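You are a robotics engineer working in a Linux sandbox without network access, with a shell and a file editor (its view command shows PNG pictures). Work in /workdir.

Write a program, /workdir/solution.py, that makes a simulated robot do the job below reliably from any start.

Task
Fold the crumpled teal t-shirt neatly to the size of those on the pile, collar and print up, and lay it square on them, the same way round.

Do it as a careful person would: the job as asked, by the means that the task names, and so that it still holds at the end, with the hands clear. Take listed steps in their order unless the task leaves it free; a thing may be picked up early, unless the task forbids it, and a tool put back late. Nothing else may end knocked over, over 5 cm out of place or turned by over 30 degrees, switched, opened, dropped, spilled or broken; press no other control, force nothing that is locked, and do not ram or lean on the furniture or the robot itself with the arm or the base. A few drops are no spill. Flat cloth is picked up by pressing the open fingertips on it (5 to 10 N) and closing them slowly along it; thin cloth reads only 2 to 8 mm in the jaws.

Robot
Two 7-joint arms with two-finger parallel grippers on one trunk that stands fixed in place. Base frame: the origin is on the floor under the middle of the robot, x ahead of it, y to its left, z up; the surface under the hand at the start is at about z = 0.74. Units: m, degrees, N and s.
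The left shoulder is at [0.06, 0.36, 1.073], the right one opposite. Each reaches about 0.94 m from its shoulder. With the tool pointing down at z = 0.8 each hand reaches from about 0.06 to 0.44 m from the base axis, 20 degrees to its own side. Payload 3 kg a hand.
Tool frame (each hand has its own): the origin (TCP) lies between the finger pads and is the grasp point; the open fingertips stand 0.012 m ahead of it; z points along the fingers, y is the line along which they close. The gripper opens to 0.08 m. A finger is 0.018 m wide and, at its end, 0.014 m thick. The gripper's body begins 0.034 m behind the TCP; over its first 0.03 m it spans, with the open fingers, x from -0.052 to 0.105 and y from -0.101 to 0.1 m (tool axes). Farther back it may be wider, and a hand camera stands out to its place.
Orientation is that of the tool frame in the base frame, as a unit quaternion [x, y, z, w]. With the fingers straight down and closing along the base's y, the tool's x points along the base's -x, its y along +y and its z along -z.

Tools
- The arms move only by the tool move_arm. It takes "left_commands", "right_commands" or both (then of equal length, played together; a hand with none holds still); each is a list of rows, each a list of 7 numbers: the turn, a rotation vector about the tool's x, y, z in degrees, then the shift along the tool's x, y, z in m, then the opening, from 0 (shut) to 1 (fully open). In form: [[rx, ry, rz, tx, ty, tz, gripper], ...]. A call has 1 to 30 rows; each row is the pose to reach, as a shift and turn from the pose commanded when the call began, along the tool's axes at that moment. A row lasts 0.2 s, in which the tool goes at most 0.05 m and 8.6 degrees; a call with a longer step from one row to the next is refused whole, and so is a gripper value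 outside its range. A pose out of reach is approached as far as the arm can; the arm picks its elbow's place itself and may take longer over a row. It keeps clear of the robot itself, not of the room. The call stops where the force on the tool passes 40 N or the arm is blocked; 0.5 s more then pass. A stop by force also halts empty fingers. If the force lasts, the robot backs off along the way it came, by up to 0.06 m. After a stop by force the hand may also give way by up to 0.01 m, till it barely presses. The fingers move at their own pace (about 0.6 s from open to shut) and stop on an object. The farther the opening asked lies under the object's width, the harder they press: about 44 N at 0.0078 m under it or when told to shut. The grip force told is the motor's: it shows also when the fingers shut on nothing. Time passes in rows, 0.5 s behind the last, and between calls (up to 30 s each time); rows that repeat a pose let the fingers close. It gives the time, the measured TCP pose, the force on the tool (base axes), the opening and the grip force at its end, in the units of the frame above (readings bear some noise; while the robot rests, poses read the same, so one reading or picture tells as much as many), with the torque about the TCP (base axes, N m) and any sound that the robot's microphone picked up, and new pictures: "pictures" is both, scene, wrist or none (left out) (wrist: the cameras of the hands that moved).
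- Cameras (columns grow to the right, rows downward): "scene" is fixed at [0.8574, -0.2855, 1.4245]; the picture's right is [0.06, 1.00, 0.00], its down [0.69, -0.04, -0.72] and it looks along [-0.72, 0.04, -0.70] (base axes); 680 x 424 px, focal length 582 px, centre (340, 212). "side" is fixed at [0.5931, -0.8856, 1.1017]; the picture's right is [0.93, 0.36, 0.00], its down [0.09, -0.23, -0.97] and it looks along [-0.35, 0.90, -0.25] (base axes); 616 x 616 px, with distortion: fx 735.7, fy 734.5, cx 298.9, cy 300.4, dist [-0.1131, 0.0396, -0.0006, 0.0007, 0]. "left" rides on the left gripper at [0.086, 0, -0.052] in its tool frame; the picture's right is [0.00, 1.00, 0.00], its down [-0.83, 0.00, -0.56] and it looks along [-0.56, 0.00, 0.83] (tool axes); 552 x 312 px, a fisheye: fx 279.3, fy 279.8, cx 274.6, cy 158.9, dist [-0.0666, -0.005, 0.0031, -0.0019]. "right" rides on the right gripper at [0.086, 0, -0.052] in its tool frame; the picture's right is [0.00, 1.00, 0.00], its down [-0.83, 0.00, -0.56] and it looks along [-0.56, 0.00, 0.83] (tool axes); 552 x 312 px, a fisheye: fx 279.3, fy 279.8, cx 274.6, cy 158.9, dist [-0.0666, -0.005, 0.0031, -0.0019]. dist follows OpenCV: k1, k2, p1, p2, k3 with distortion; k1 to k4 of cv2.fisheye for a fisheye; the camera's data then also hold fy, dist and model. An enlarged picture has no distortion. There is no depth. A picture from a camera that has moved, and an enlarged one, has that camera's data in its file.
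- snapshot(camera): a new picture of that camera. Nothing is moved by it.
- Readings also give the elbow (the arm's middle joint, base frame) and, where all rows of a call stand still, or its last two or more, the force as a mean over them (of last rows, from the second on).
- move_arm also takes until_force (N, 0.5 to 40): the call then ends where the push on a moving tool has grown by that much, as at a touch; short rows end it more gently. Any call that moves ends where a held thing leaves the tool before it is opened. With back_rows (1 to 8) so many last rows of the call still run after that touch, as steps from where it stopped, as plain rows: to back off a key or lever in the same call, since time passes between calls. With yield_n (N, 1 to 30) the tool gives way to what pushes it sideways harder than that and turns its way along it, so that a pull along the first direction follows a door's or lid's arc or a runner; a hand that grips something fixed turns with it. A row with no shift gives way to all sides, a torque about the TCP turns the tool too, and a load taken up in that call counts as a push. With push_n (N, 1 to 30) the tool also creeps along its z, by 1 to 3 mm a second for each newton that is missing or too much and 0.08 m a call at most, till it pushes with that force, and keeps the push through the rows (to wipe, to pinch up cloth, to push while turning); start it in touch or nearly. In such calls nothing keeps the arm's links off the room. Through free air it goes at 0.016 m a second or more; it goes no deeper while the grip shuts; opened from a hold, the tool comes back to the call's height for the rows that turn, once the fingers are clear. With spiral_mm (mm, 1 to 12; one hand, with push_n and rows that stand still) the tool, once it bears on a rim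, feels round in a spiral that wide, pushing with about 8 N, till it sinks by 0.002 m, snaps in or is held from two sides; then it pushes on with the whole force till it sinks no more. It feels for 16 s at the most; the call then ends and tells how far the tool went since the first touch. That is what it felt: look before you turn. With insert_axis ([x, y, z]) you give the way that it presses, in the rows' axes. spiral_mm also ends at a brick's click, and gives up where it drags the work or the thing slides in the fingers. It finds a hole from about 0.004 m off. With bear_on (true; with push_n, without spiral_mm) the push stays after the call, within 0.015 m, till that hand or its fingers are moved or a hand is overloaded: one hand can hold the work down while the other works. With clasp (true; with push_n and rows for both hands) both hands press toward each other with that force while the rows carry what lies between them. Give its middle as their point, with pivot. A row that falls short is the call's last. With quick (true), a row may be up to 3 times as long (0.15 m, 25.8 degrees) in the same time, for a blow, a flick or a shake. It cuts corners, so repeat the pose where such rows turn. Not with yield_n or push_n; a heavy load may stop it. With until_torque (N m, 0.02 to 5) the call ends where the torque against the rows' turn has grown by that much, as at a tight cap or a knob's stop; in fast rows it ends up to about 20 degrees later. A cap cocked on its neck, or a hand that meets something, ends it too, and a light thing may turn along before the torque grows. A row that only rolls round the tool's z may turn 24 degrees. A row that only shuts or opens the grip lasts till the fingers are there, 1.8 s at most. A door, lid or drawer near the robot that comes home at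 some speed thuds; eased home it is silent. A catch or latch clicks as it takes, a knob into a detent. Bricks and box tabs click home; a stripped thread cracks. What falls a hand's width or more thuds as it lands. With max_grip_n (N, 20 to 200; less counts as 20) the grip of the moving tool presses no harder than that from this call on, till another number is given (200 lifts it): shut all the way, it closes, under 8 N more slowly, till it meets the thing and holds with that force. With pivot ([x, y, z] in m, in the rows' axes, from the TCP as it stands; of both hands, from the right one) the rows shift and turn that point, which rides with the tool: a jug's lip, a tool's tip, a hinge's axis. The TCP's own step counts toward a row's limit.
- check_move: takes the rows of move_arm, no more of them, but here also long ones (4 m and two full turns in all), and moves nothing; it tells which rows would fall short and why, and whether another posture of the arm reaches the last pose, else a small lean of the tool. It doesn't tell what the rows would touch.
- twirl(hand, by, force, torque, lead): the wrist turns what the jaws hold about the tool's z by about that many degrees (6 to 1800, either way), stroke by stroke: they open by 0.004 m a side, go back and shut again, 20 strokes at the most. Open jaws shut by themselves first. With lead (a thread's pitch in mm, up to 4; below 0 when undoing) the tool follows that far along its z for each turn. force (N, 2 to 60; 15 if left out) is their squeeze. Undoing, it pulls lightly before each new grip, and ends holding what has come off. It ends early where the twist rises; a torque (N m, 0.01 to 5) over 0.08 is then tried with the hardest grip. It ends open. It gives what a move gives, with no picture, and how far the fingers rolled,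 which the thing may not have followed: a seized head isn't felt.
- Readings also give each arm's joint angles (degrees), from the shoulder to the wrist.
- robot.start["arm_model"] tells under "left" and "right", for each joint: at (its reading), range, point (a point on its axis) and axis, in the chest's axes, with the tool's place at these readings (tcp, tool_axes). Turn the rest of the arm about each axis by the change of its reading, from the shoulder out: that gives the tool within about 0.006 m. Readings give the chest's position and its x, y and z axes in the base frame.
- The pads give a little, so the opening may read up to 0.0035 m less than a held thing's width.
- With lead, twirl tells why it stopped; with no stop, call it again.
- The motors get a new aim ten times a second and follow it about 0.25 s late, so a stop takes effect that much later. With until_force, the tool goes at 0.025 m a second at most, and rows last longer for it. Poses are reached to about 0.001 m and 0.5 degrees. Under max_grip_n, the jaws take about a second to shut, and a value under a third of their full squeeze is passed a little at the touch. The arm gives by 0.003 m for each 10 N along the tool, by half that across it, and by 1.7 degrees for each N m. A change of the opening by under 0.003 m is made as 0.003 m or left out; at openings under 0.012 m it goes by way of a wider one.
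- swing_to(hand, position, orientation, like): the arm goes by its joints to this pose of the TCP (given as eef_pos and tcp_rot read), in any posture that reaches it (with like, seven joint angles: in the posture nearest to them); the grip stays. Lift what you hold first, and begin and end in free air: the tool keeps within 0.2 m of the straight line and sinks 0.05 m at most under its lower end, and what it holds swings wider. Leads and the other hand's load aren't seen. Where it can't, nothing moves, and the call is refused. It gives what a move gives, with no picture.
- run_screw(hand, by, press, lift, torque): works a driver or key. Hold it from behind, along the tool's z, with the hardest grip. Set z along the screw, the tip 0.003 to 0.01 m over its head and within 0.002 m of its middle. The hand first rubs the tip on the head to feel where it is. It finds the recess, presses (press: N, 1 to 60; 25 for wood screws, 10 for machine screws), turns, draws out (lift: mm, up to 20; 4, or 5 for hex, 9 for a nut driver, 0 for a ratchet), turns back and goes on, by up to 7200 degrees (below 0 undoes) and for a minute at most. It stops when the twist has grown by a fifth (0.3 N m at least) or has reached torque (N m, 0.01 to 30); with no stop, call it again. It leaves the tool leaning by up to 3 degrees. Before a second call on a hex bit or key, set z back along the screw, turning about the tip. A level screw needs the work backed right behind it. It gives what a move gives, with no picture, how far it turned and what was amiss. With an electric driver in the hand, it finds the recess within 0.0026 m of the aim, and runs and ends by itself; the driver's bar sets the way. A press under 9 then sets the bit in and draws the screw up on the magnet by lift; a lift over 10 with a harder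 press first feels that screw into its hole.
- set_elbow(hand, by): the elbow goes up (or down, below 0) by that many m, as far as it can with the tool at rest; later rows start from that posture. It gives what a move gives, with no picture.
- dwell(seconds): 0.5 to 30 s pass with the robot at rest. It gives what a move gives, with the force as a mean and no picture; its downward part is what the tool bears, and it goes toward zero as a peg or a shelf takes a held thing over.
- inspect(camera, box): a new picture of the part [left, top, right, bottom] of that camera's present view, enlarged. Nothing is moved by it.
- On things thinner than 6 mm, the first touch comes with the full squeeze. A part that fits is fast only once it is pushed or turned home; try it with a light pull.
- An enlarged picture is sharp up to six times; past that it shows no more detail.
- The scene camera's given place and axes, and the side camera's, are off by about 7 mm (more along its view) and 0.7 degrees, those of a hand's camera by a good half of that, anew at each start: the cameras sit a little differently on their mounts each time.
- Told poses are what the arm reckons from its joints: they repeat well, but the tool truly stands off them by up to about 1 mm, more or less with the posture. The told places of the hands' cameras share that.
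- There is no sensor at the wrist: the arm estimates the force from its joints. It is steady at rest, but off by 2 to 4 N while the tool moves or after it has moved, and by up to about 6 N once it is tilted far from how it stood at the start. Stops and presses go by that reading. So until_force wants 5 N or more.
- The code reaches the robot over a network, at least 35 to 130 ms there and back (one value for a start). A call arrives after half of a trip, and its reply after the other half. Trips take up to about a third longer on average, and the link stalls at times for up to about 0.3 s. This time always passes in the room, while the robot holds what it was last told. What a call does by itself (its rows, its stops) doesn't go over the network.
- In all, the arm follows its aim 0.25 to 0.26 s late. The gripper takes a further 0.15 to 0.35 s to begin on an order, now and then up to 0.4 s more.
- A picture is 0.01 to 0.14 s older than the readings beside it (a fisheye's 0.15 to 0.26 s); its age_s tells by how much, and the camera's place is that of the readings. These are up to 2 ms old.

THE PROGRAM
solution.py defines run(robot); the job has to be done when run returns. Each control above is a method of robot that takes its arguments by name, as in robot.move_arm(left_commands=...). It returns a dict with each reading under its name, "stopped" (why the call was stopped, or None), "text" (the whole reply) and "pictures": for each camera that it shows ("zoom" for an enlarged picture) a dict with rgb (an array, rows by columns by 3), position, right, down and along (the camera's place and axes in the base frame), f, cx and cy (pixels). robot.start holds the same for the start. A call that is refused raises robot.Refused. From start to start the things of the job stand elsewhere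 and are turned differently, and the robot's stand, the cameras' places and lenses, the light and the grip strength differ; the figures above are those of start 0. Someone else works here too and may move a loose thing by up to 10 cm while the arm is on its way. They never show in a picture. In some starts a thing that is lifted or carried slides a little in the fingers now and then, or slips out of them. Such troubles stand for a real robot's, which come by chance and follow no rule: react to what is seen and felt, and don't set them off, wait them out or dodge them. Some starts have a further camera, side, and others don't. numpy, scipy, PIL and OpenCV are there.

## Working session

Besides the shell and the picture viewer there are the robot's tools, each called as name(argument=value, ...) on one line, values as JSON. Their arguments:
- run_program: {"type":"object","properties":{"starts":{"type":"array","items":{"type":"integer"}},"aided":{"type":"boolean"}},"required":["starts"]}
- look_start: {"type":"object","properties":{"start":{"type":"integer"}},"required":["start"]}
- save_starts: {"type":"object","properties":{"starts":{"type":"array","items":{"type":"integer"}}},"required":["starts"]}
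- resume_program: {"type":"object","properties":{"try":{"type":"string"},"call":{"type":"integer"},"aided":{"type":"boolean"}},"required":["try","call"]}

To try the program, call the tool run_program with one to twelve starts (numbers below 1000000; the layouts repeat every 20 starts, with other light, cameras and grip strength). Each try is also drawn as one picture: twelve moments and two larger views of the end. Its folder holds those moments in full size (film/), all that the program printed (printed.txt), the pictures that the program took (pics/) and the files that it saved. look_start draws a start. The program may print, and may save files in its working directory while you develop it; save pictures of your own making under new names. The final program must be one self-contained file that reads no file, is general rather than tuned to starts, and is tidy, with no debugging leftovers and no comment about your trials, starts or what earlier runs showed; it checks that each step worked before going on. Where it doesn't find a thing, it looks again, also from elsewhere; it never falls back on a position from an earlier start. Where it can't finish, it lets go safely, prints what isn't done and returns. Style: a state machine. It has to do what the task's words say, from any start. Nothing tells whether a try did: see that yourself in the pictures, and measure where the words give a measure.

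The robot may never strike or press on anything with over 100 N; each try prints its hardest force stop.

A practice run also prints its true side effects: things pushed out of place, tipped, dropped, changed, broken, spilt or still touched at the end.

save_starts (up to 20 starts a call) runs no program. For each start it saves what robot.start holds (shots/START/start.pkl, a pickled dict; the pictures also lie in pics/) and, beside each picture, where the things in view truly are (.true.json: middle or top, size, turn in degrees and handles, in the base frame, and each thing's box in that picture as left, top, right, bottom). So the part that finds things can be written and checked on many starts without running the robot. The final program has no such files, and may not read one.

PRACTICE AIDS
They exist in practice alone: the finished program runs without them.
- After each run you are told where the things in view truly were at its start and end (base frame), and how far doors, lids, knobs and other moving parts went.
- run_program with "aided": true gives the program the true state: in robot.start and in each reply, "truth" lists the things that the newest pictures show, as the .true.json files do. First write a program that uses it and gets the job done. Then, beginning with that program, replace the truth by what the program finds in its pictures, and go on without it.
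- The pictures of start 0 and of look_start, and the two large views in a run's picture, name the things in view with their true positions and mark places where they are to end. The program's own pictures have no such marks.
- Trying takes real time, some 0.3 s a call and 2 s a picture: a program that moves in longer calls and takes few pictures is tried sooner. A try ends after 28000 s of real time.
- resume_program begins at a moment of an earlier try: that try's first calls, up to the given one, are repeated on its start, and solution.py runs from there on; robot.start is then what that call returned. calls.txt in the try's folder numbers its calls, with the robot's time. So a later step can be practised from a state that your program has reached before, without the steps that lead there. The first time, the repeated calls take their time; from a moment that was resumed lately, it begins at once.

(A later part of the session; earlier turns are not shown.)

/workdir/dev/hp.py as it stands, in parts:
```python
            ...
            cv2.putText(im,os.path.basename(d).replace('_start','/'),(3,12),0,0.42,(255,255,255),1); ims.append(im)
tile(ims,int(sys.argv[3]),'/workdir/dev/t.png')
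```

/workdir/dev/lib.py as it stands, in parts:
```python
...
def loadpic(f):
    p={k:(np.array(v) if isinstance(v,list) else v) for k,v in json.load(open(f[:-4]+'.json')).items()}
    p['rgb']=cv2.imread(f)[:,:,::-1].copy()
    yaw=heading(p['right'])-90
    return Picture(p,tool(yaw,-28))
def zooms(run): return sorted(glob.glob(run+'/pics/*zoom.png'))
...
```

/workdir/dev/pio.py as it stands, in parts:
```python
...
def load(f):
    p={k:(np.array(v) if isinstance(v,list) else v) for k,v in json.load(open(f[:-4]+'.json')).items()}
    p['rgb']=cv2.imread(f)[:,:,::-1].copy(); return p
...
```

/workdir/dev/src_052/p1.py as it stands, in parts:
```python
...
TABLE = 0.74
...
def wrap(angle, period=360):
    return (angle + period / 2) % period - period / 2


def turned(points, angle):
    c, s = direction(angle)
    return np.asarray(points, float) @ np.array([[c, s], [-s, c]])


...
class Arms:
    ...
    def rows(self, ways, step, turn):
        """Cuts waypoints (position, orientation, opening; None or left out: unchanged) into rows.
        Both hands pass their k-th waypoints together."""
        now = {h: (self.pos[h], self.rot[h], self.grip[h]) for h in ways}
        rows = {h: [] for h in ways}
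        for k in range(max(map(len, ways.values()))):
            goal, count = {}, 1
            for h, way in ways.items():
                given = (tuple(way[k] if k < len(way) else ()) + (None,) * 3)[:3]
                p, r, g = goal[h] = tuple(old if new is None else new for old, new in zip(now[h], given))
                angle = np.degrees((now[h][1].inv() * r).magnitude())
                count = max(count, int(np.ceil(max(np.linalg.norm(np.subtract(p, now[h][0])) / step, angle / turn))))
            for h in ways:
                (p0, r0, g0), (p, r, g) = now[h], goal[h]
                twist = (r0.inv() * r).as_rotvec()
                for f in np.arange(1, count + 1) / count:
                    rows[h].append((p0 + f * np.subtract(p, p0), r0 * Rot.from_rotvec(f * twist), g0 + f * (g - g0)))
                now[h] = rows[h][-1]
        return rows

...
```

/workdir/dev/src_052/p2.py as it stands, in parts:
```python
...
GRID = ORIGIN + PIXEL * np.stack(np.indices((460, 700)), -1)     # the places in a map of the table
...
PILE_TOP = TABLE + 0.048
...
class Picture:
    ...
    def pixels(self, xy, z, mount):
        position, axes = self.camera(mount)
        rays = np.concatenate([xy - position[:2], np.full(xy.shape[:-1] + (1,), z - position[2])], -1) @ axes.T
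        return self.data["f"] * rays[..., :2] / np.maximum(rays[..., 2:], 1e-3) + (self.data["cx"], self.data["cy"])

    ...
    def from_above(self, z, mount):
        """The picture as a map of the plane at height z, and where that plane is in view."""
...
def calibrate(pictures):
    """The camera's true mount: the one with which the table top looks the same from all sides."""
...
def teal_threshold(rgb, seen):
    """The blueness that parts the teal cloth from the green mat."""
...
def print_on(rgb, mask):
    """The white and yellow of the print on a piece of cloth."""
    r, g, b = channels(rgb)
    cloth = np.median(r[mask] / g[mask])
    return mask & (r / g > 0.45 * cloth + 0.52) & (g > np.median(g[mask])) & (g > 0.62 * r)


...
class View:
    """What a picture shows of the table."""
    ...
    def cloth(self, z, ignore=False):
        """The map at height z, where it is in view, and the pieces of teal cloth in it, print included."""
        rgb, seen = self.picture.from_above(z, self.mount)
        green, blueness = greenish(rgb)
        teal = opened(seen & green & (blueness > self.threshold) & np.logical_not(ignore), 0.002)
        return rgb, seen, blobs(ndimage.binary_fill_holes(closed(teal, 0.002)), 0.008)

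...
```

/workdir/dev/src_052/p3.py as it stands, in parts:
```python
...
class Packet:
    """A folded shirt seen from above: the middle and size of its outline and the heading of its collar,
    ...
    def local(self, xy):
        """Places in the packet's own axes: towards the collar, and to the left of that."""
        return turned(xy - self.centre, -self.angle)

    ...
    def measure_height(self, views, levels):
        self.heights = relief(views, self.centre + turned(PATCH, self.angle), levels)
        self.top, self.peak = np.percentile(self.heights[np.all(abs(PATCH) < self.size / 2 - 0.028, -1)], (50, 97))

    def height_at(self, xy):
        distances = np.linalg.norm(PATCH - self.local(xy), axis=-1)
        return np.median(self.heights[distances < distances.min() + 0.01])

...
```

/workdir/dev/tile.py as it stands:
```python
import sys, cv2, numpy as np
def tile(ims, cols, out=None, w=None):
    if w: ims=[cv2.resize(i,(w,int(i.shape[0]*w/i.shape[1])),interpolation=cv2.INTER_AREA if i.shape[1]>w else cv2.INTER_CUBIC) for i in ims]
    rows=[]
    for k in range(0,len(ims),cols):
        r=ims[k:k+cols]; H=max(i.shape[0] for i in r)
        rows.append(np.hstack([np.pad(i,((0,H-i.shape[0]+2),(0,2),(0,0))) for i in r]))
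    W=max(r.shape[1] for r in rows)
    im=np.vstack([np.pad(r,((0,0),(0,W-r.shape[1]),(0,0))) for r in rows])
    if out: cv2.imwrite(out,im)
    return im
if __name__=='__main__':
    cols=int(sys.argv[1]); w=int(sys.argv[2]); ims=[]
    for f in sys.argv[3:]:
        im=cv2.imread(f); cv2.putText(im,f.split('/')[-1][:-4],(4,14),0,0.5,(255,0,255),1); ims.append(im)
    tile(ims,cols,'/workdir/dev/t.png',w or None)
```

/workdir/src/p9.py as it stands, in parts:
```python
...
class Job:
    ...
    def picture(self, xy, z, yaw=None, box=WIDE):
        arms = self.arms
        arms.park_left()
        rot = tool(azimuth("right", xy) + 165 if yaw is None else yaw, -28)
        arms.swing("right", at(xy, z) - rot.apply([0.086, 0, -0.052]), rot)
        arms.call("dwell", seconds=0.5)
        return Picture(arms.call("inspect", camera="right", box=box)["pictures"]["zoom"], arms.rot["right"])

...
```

run_program(starts=[1000,1001,1002,1003,1004,1005,1006,1007,1008,1009])

```text
start 1000: the program ran to its end; ended at 1567 s after 806 calls; force stops 0; side effects: none; picture: runs/052_start1000/film.png
truly, at the start (base frame, m): teal t-shirt middle [0.447, -0.359, 0.772], its own corners (two of the hem, then the upper outer ends) [[0.526, -0.354, 0.741], [0.454, -0.363, 0.741], [0.398, -0.261, 0.741], [0.502, -0.436, 0.741]], the middle of its top edge [0.363, -0.337, 0.745], 20% lying open; washing tub middle [0.595, -0.02, 0.775], turned 17.0 degrees; folded t-shirt middle [0.487, -0.78, 0.777], turned -88.0 degrees; folded t-shirt middle [0.497, -0.776, 0.756], turned -91.0 degrees; pile board middle [0.492, -0.775, 0.743], turned -90.0 degrees
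truly, at the end (base frame, m): teal t-shirt middle [0.472, -0.778, 0.802], its own corners (two of the hem, then the upper outer ends) [[0.537, -0.755, 0.796], [0.523, -0.835, 0.798], [0.485, -0.855, 0.796], [0.473, -0.707, 0.797]], the middle of its top edge [0.596, -0.768, 0.789], 28% lying open; washing tub middle [0.598, -0.016, 0.775], turned 17.0 degrees
Setback in lay: the fingers took too little
Done.

start 1001: the program ran to its end; ended at 1002 s after 507 calls; force stops 0; side effects: none; picture: runs/052_start1001/film.png
truly, at the start (base frame, m): teal t-shirt middle [0.447, -0.359, 0.772], its own corners (two of the hem, then the upper outer ends) [[0.526, -0.354, 0.741], [0.454, -0.363, 0.741], [0.398, -0.261, 0.741], [0.502, -0.436, 0.741]], the middle of its top edge [0.363, -0.337, 0.745], 20% lying open; washing tub middle [0.61, -0.013, 0.775], turned -6.0 degrees; folded t-shirt middle [0.416, -0.768, 0.777], turned -86.0 degrees; folded t-shirt middle [0.428, -0.761, 0.756], turned -88.0 degrees; pile board middle [0.421, -0.763, 0.743], turned -87.0 degrees
truly, at the end (base frame, m): teal t-shirt middle [0.409, -0.767, 0.803], its own corners (two of the hem, then the upper outer ends) [[0.471, -0.702, 0.797], [0.466, -0.816, 0.799], [0.441, -0.812, 0.806], [0.435, -0.734, 0.797]], the middle of its top edge [0.537, -0.758, 0.786], 30% lying open; washing tub middle [0.614, -0.012, 0.775], turned -6.0 degrees
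Setback in fold_half: the strip is not neat
Done.

start 1002: the program ran to its end; ended at 571 s after 273 calls; force stops 0; side effects: none; picture: runs/052_start1002/film.png
truly, at the start (base frame, m): teal t-shirt middle [0.447, -0.259, 0.772], its own corners (two of the hem, then the upper outer ends) [[0.526, -0.254, 0.741], [0.454, -0.263, 0.741], [0.398, -0.161, 0.741], [0.502, -0.336, 0.741]], the middle of its top edge [0.363, -0.237, 0.745], 20% lying open; folded t-shirt middle [0.463, -0.678, 0.777], turned -91.0 degrees; folded t-shirt middle [0.473, -0.676, 0.756], turned -93.0 degrees; pile board middle [0.468, -0.673, 0.743], turned -92.0 degrees; washing tub middle [0.636, 0.079, 0.775], turned -14.0 degrees
truly, at the end (base frame, m): teal t-shirt middle [0.446, -0.675, 0.803], its own corners (two of the hem, then the upper outer ends) [[0.503, -0.628, 0.795], [0.488, -0.709, 0.8], [0.483, -0.638, 0.8], [0.452, -0.69, 0.793]], the middle of its top edge [0.563, -0.692, 0.789], 29% lying open; washing tub middle [0.645, 0.08, 0.775], turned -14.0 degrees
Done.

start 1003: the program ran to its end; ended at 2055 s after 1062 calls; force stops 1, the hardest at 51 N; side effects: none; picture: runs/052_start1003/film.png
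truly, at the start (base frame, m): teal t-shirt middle [0.497, -0.359, 0.772], its own corners (two of the hem, then the upper outer ends) [[0.576, -0.354, 0.741], [0.504, -0.363, 0.741], [0.448, -0.261, 0.741], [0.552, -0.436, 0.741]], the middle of its top edge [0.413, -0.337, 0.745], 20% lying open; washing tub middle [0.667, -0.022, 0.775], turned 6.0 degrees
truly, at the end (base frame, m): teal t-shirt middle [0.458, -0.751, 0.802], its own corners (two of the hem, then the upper outer ends) [[0.536, -0.746, 0.799], [0.486, -0.821, 0.792], [0.464, -0.758, 0.793], [0.497, -0.66, 0.799]], the middle of its top edge [0.572, -0.809, 0.789], 30% lying open; washing tub middle [0.671, -0.019, 0.775], turned 6.0 degrees
Setback in lay: it slipped out of the fingers
Setback in lay: the fingers took too little
Setback in lay: the fingers took too little
Setback in check_packet: swing_to was refused: it found no way there; nothing moved
Done.

start 1004: the program ran to its end; ended at 2306 s after 1185 calls; force stops 0; side effects: none; picture: runs/052_start1004/film.png
truly, at the start (base frame, m): teal t-shirt middle [0.447, -0.359, 0.772], its own corners (two of the hem, then the upper outer ends) [[0.526, -0.354, 0.741], [0.454, -0.363, 0.741], [0.398, -0.261, 0.741], [0.502, -0.436, 0.741]], the middle of its top edge [0.363, -0.337, 0.745], 20% lying open; washing tub middle [0.626, -0.029, 0.775], turned 18.0 degrees; folded t-shirt middle [0.473, -0.751, 0.777], turned -96.0 degrees; folded t-shirt middle [0.483, -0.754, 0.756], turned -99.0 degrees; pile board middle [0.478, -0.747, 0.743], turned -97.0 degrees
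truly, at the end (base frame, m): teal t-shirt middle [0.46, -0.747, 0.802], its own corners (two of the hem, then the upper outer ends) [[0.536, -0.738, 0.796], [0.514, -0.795, 0.804], [0.51, -0.715, 0.812], [0.47, -0.664, 0.797]], the middle of its top edge [0.578, -0.768, 0.789], 28% lying open; washing tub middle [0.636, -0.023, 0.775], turned 18.0 degrees
Setback in tow: the fingers took too little
Done.

start 1005: the program ran to its end; ended at 476 s after 233 calls; force stops 0; side effects: none; picture: runs/052_start1005/film.png
truly, at the start (base frame, m): teal t-shirt middle [0.497, -0.409, 0.772], its own corners (two of the hem, then the upper outer ends) [[0.576, -0.404, 0.741], [0.504, -0.413, 0.741], [0.448, -0.311, 0.741], [0.552, -0.486, 0.741]], the middle of its top edge [0.413, -0.387, 0.745], 20% lying open; washing tub middle [0.712, -0.056, 0.775], turned 11.0 degrees
truly, at the end (base frame, m): teal t-shirt middle [0.536, -0.811, 0.802], its own corners (two of the hem, then the upper outer ends) [[0.599, -0.796, 0.795], [0.587, -0.841, 0.802], [0.588, -0.797, 0.796], [0.563, -0.753, 0.805]], the middle of its top edge [0.654, -0.818, 0.789], 30% lying open; washing tub middle [0.71, -0.054, 0.775], turned 12.0 degrees
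Done.

start 1006: the program ran to its end; ended at 1685 s after 826 calls; force stops 0; side effects: none; picture: runs/052_start1006/film.png
truly, at the start (base frame, m): teal t-shirt middle [0.547, -0.409, 0.772], its own corners (two of the hem, then the upper outer ends) [[0.626, -0.404, 0.741], [0.554, -0.413, 0.741], [0.498, -0.311, 0.741], [0.602, -0.486, 0.741]], the middle of its top edge [0.463, -0.387, 0.745], 20% lying open
truly, at the end (base frame, m): teal t-shirt middle [0.584, -0.816, 0.803], its own corners (two of the hem, then the upper outer ends) [[0.629, -0.793, 0.796], [0.607, -0.856, 0.798], [0.627, -0.824, 0.795], [0.598, -0.762, 0.808]], the middle of its top edge [0.697, -0.812, 0.789], 27% lying open; washing tub middle [0.742, -0.051, 0.775], turned -10.0 degrees
Done.

start 1007: the program ran to its end; ended at 2204 s after 1141 calls; force stops 0; side effects: none; picture: runs/052_start1007/film.png
truly, at the start (base frame, m): teal t-shirt middle [0.497, -0.309, 0.772], its own corners (two of the hem, then the upper outer ends) [[0.576, -0.304, 0.741], [0.504, -0.313, 0.741], [0.448, -0.211, 0.741], [0.552, -0.386, 0.741]], the middle of its top edge [0.413, -0.287, 0.745], 20% lying open; washing tub middle [0.652, 0.052, 0.775], turned -9.0 degrees; folded t-shirt middle [0.518, -0.696, 0.777], turned -80.0 degrees; folded t-shirt middle [0.529, -0.685, 0.756], turned -83.0 degrees
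truly, at the end (base frame, m): teal t-shirt middle [0.504, -0.696, 0.803], its own corners (two of the hem, then the upper outer ends) [[0.518, -0.676, 0.8], [0.567, -0.749, 0.79], [0.553, -0.719, 0.794], [0.514, -0.634, 0.81]], the middle of its top edge [0.618, -0.671, 0.789], 29% lying open; washing tub middle [0.652, 0.053, 0.775], turned -10.0 degrees
Done.

start 1008: the program ran to its end; ended at 1075 s after 537 calls; force stops 0; side effects: none; picture: runs/052_start1008/film.png
truly, at the start (base frame, m): teal t-shirt middle [0.453, -0.291, 0.772], its own corners (two of the hem, then the upper outer ends) [[0.374, -0.295, 0.741], [0.446, -0.286, 0.741], [0.503, -0.389, 0.741], [0.398, -0.214, 0.741]], the middle of its top edge [0.537, -0.313, 0.745], 20% lying open; washing tub middle [0.613, 0.027, 0.775], turned -6.0 degrees; folded t-shirt middle [0.477, -0.704, 0.777], turned -58.0 degrees; folded t-shirt middle [0.483, -0.699, 0.756], turned -61.0 degrees; pile board middle [0.479, -0.698, 0.743], turned -60.0 degrees
truly, at the end (base frame, m): teal t-shirt middle [0.456, -0.706, 0.8], its own corners (two of the hem, then the upper outer ends) [[0.48, -0.621, 0.792], [0.541, -0.723, 0.797], [0.515, -0.744, 0.801], [0.411, -0.616, 0.785]], the middle of its top edge [0.555, -0.628, 0.789], 31% lying open; washing tub middle [0.616, 0.028, 0.775], turned -6.0 degrees
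Done.

start 1009: the program ran to its end; ended at 1165 s after 594 calls; force stops 0; side effects: none; picture: runs/052_start1009/film.png
truly, at the start (base frame, m): teal t-shirt middle [0.447, -0.309, 0.772], its own corners (two of the hem, then the upper outer ends) [[0.526, -0.304, 0.741], [0.454, -0.313, 0.741], [0.398, -0.211, 0.741], [0.502, -0.386, 0.741]], the middle of its top edge [0.363, -0.287, 0.745], 20% lying open; washing tub middle [0.616, 0.018, 0.775], turned 17.0 degrees; folded t-shirt middle [0.502, -0.736, 0.777], turned -67.0 degrees; folded t-shirt middle [0.509, -0.729, 0.756], turned -69.0 degrees; pile board middle [0.505, -0.73, 0.743], turned -68.0 degrees
truly, at the end (base frame, m): teal t-shirt middle [0.484, -0.735, 0.802], its own corners (two of the hem, then the upper outer ends) [[0.538, -0.684, 0.797], [0.56, -0.745, 0.802], [0.511, -0.777, 0.798], [0.454, -0.657, 0.804]], the middle of its top edge [0.59, -0.677, 0.789], 29% lying open; washing tub middle [0.619, 0.02, 0.775], turned 17.0 degrees
Setback in check_packet: the folded shirt is not neat
Done.
```

```bash
cd /workdir/dev; cat lib.py; cat sheet.py | head -20; ls ../runs/052_start1005; ls ../runs/052_start1005/pics | head -8; sed -n 1,12p ../runs/052_start1005/calls.txt | cut -c1-220; cmp ../solution.py final_052.py && echo same
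```

```text
import sys, os, json, glob, numpy as np, cv2
sys.path.insert(0,'/workdir/dev')
from tile import tile
_cwd=os.getcwd(); os.chdir('/tmp')
exec(''.join(open(f).read() for f in sorted(glob.glob('/workdir/src/p*.py'))))
os.chdir(_cwd)
def log(*a):
    if VERB: print(*[np.round(v,3).tolist() if isinstance(v,(np.ndarray,float)) else v for v in a])
VERB=True
def loadpic(f):
    p={k:(np.array(v) if isinstance(v,list) else v) for k,v in json.load(open(f[:-4]+'.json')).items()}
    p['rgb']=cv2.imread(f)[:,:,::-1].copy()
    yaw=heading(p['right'])-90
    return Picture(p,tool(yaw,-28))
def zooms(run): return sorted(glob.glob(run+'/pics/*zoom.png'))
def rundir(n,s): return f'/workdir/runs/{n:03d}_start{s}'
def px(xy): return tuple(int(round(v)) for v in cell(xy)[::-1])
def crop(im,x0,x1,y0,y1):
    a,b=cell([x0,y0]).astype(int),cell([x1,y1]).astype(int); return np.ascontiguousarray(im[a[0]:b[0],a[1]:b[1]])
# sheet.py run starts first last [width] [cols]: ortho crops of the looks
from lib import *
import lib; lib.VERB=False
import re
def mount_of(d):
    for l in open(d+'/log.txt'):
        if l.startswith('mount'):
            a=re.findall(r'\[([^\]]*)\]',l); return np.r_[np.array(eval(a[0]))/1000,np.radians(eval(a[1]))]
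    return np.zeros(6)
if __name__=='__main__':
    n=int(sys.argv[1]); S=sorted(int(d.split('start')[1]) for d in glob.glob(f'/workdir/runs/{n:03d}_*')) if sys.argv[2]=='all' else eval(sys.argv[2]+',')
    sl=eval('slice(%s)'%sys.argv[3].replace(':',',')); w=int(sys.argv[4]); cols=int(sys.argv[5])
    box=eval(sys.argv[6]) if len(sys.argv)>6 else (0.22,0.82,-0.52,0.16)
    ims=[]
    for s in S:
        d=rundir(n,s); m=mount_of(d)
        for f in zooms(d)[sl]:
            im=crop(loadpic(f).from_above(0.746,m)[0][:,:,::-1],*box)
            im=cv2.resize(im,(w,w*im.shape[0]//im.shape[1]),interpolation=cv2.INTER_CUBIC)
            cv2.putText(im,f'{s}:{os.path.basename(f)[:3]}',(3,12),0,0.45,(255,255,255),1); ims.append(im)
calls.txt
film
film.png
pics
printed.txt
solution.py
000_left.json
000_left.png
000_right.json
000_right.png
000_scene.json
000_scene.png
000_side.json
000_side.png
1 1.2 s move_arm
2 4.1 s swing_to
3 8.1 s swing_to
4 9.1 s dwell
5 9.2 s inspect
6 13.4 s swing_to
7 14.4 s dwell
8 14.5 s inspect
9 18.6 s swing_to
10 19.7 s dwell
11 19.7 s inspect
12 23.1 s swing_to
same
```

```bash
cd /workdir/dev; cat > end.py <<'E'
# end.py run [w cols]: replays the packet and heap measures from a try's pictures (no log needed)
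from lib import *
import lib; lib.VERB=False
from multiprocessing import Pool
n=int(sys.argv[1]); w=int(sys.argv[2]); cols=int(sys.argv[3])
def measure(V,xy,z):
    M=[];W=[]
    for v in V:
        rgb,_,p=v.cloth(z-0.01); M.append(min(p,key=lambda q:np.linalg.norm(GRID[q].mean(0)-xy))); W.append(print_on(rgb,M[-1]))
    p=Packet(M[0]&M[1],W[0]|W[1]); p.measure_height(V,np.arange(z-0.05,z+0.05,0.002)); return p
def ortho(v,c,a,z,txt,box=True):
    s=np.linspace(-0.15,0.15,w); g=c+turned(np.stack(np.meshgrid(-s,-s,indexing='ij'),-1),a)
    uv=v.picture.pixels(g,z,v.mount).astype(np.float32); im=cv2.remap(v.picture.data['rgb'][:,:,::-1],uv[...,0],uv[...,1],cv2.INTER_CUBIC).copy()
    k=w/0.3; cv2.rectangle(im,(int(w/2-k*0.089),int(w/2-k*0.108)),(int(w/2+k*0.089),int(w/2+k*0.108)),(255,255,255),1)
    cv2.putText(im,txt,(3,12),0,0.45,(255,255,255),1); return im
def one(d):
    s=d.split('start')[1]; Z=zooms(d); P3=[loadpic(f) for f in Z[:3]]; thr=teal_threshold(*P3[0].from_above(TABLE,np.zeros(6))); m=calibrate(P3)
    pos=[np.array(json.load(open(f[:-4]+'.json'))['position']) for f in Z]; ks=[k for k,p in enumerate(pos) if abs(p[2]-1.27)<0.012]
    pairs=[];i=0
    while i<len(ks)-1:
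        if ks[i+1]==ks[i]+1: pairs.append(ks[i]); i+=2
        else: i+=1
    out=[];pile=None;rej=[];last=None;pk=None
    for k in pairs:
        V=[View(loadpic(f),m,thr) for f in Z[k:k+2]]; xy=(pos[k]+pos[k+1])[:2]/2+(0.02,0); call=os.path.basename(Z[k]).split('_')[0]
        try:
            if xy[1]>-0.45:
                p=measure(V,xy,TABLE+0.033); pk=ortho(V[1],p.centre,p.angle,0.765,f'{s} packet {call}'); rej.append(pk)
                out.append(f'  packet {call} {p.size[0]:.3f}x{p.size[1]:.3f} fill{p.fill:.3f} py{1e3*p.local(p.print_at)[1]:.0f} b{1e3*p.bulge:.0f} up{int(p.print_up)}'); continue
            p=measure(V,xy,PILE_TOP)
            if pile is None or p.top<pile.top+0.012: pile=p; continue
            h=measure(V,xy,PILE_TOP+0.03); beyond=abs(pile.local(h.edge)).max(0)-pile.size/2; po=pile.local(h.print_at)-pile.local(pile.print_at)
            sh=min(h.height_at(pile.centre+turned((pile.size[0]/2-0.028,y),pile.angle)) for y in (0.055,-0.055))
            out.append(f'  HEAP {call} {h.size[0]:.3f}x{h.size[1]:.3f} beyond{(1e3*beyond).round()} po{(1e3*po).round()} ang{wrap(h.angle-pile.angle,90):.1f} b{1e3*h.bulge:.0f} sh{1e3*(sh-pile.top):.0f} pk{1e3*(h.peak-pile.top):.0f}')
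            last=[ortho(v,pile.centre,pile.angle,0.808,f'{s} placed {call}') for v in V]; rej.append(last[1])
        except Exception as e: out.append(f'  {call} error {e}')
    return s,out,last or [],rej
if __name__=='__main__':
    R=Pool(4).map(one,sorted(glob.glob(f'/workdir/runs/{n:03d}_*'),key=lambda d:int(d.split('start')[1])))
    for s,out,_,_ in R: print(s); print('\n'.join(out))
    tile([i for r in R for i in r[2]],cols,'/workdir/dev/t.png'); tile([cv2.resize(i,(200,200),interpolation=cv2.INTER_AREA) for r in R for i in r[3]],9,'/workdir/dev/t1.png')
E
python3 end.py 52 330 5 2>&1 | tail -90
```

```text
1000
  packet 173 0.242x0.176 fill0.901 py3 b5 up1
  packet 408 0.229x0.202 fill0.905 py14 b4 up1
  packet 611 0.228x0.180 fill0.908 py1 b3 up1
  HEAP 629 0.227x0.201 beyond[ 9. 22.] po[13.  9.] ang2.2 b11 sh20 pk40
  packet 833 0.237x0.179 fill0.908 py10 b3 up1
  HEAP 851 0.222x0.186 beyond[8. 8.] po[20.  5.] ang-2.4 b5 sh20 pk40
1001
  packet 523 0.224x0.180 fill0.907 py3 b3 up1
  HEAP 542 0.227x0.189 beyond[11. 14.] po[23. -0.] ang1.4 b5 sh20 pk42
1002
  packet 277 0.231x0.188 fill0.913 py-5 b7 up1
  HEAP 298 0.220x0.200 beyond[ 6. 14.] po[ 15. -11.] ang0.0 b7 sh12 pk44
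1003
  packet 1093 0.226x0.180 fill0.916 py-5 b2 up1
  HEAP 1113 0.232x0.190 beyond[9. 9.] po[ 15. -11.] ang4.1 b5 sh22 pk40
  packet 268 0.228x0.190 fill0.895 py5 b3 up1
  packet 549 0.237x0.177 fill0.878 py6 b3 up1
1004
  packet 1015 0.233x0.189 fill0.870 py3 b13 up1
  1221 error max() iterable argument is empty
  packet 309 0.232x0.186 fill0.918 py4 b5 up1
  packet 336 0.232x0.189 fill0.884 py3 b10 up1
  packet 506 0.221x0.180 fill0.925 py14 b2 up1
  packet 712 0.249x0.190 fill0.920 py4 b4 up1
  HEAP 733 0.242x0.197 beyond[19. 21.] po[12.  4.] ang9.5 b6 sh14 pk40
1005
  packet 236 0.233x0.187 fill0.913 py7 b2 up1
  HEAP 256 0.228x0.194 beyond[14. 14.] po[15.  1.] ang0.0 b5 sh16 pk42
1006
  packet 193 0.242x0.191 fill0.899 py12 b4 up1
  packet 458 0.223x0.186 fill0.866 py8 b12 up1
  packet 687 0.227x0.179 fill0.882 py7 b7 up1
  packet 853 0.220x0.185 fill0.904 py10 b6 up1
  HEAP 872 0.212x0.191 beyond[-2. 10.] po[10.  2.] ang2.5 b5 sh16 pk46
1007
  packet 1172 0.229x0.190 fill0.885 py8 b4 up1
  HEAP 1192 0.212x0.200 beyond[ 1. 13.] po[15.  1.] ang0.7 b4 sh16 pk44
  packet 400 0.235x0.194 fill0.860 py5 b12 up1
  packet 822 0.227x0.170 fill0.924 py-4 b3 up1
  HEAP 841 0.218x0.185 beyond[4. 7.] po[ 13. -18.] ang0.0 b3 sh18 pk46
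1008
  packet 384 0.232x0.190 fill0.902 py-1 b4 up1
  packet 555 0.229x0.190 fill0.914 py7 b5 up1
  HEAP 574 0.229x0.196 beyond[13. 17.] po[ 3. 15.] ang3.9 b3 sh14 pk38
1009
  packet 201 0.227x0.194 fill0.883 py1 b15 up1
  packet 457 0.227x0.180 fill0.682 py0 b14 up0
  packet 613 0.229x0.176 fill0.911 py4 b2 up1
  HEAP 632 0.220x0.189 beyond[11. 16.] po[13.  1.] ang5.9 b10 sh20 pk42
```

View /workdir/dev/t.png

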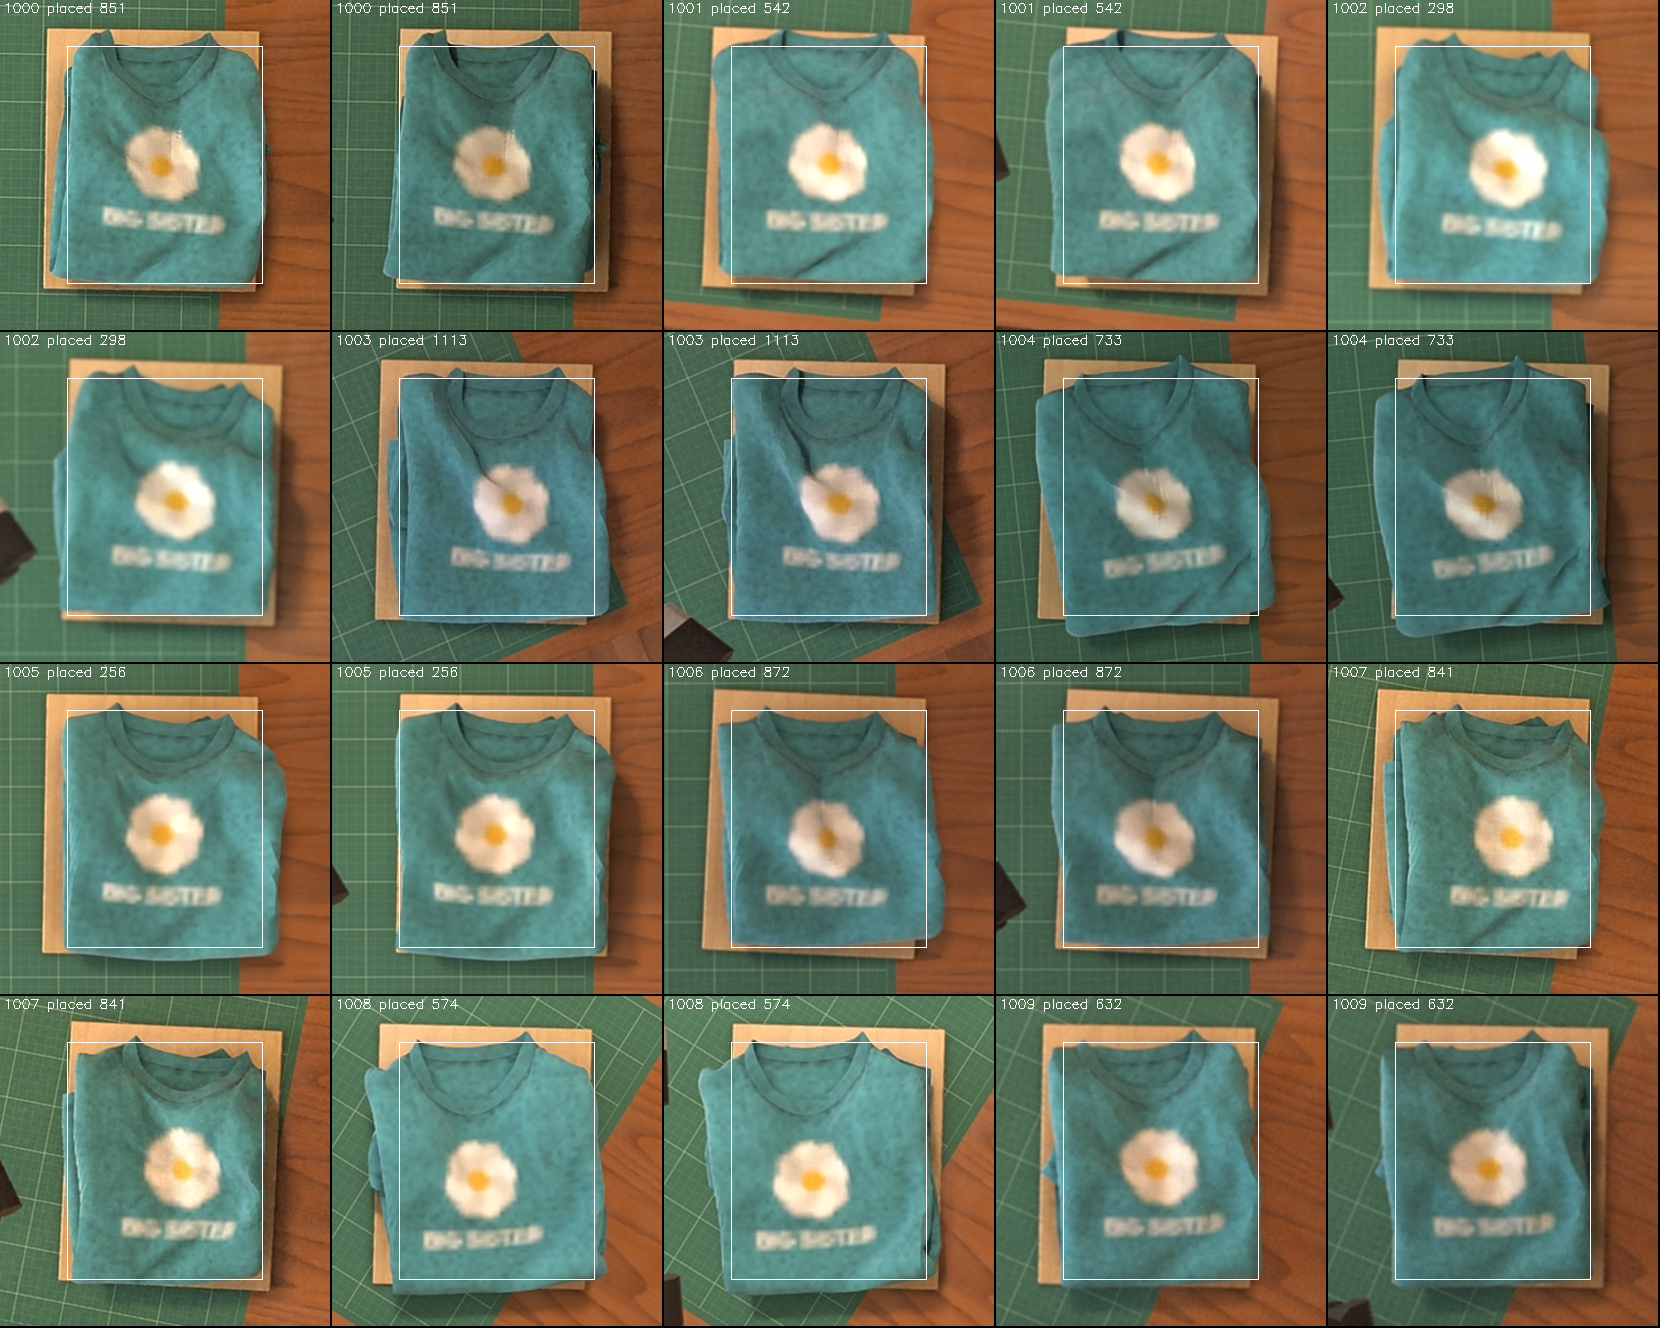

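```bash
cd /workdir/dev; sed -i "s|^def zooms(run): .*|def zooms(run): return sorted(glob.glob(run+'/pics/*zoom.png'),key=lambda f:int(os.path.basename(f).split('_')[0]))|" lib.py; python3 end.py 52 330 5 2>&1 | awk '/^100[347]/{p=1} /^100[0125689]/{p=0} p'; grep -n -i -B6 -A6 "force\|stop" ../runs/052_start1003/calls.txt | cut -c1-200 | head -50; grep -n -i -B8 -A3 "refus" ../runs/052_start1003/calls.txt | cut -c1-200
```

```text
1003
  packet 268 0.228x0.190 fill0.895 py5 b3 up1
  packet 549 0.237x0.177 fill0.878 py6 b3 up1
  packet 1093 0.226x0.180 fill0.916 py-5 b2 up1
  HEAP 1113 0.232x0.190 beyond[9. 9.] po[ 15. -11.] ang4.1 b5 sh22 pk40
1004
  packet 309 0.232x0.186 fill0.918 py4 b5 up1
  packet 336 0.232x0.189 fill0.884 py3 b10 up1
  packet 506 0.221x0.180 fill0.925 py14 b2 up1
  packet 712 0.249x0.190 fill0.920 py4 b4 up1
  HEAP 733 0.242x0.197 beyond[19. 21.] po[12.  4.] ang9.5 b6 sh14 pk40
  packet 1015 0.233x0.189 fill0.870 py3 b13 up1
  packet 1218 0.234x0.174 fill0.930 py2 b2 up1
  HEAP 1238 0.218x0.179 beyond[3. 5.] po[12. -3.] ang-2.4 b3 sh20 pk42
1007
  packet 400 0.235x0.194 fill0.860 py5 b12 up1
  packet 822 0.227x0.170 fill0.924 py-4 b3 up1
  HEAP 841 0.218x0.185 beyond[4. 7.] po[ 13. -18.] ang0.0 b3 sh18 pk46
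  packet 1172 0.229x0.190 fill0.885 py8 b4 up1
  HEAP 1192 0.212x0.200 beyond[ 1. 13.] po[15.  1.] ang0.7 b4 sh16 pk44
```

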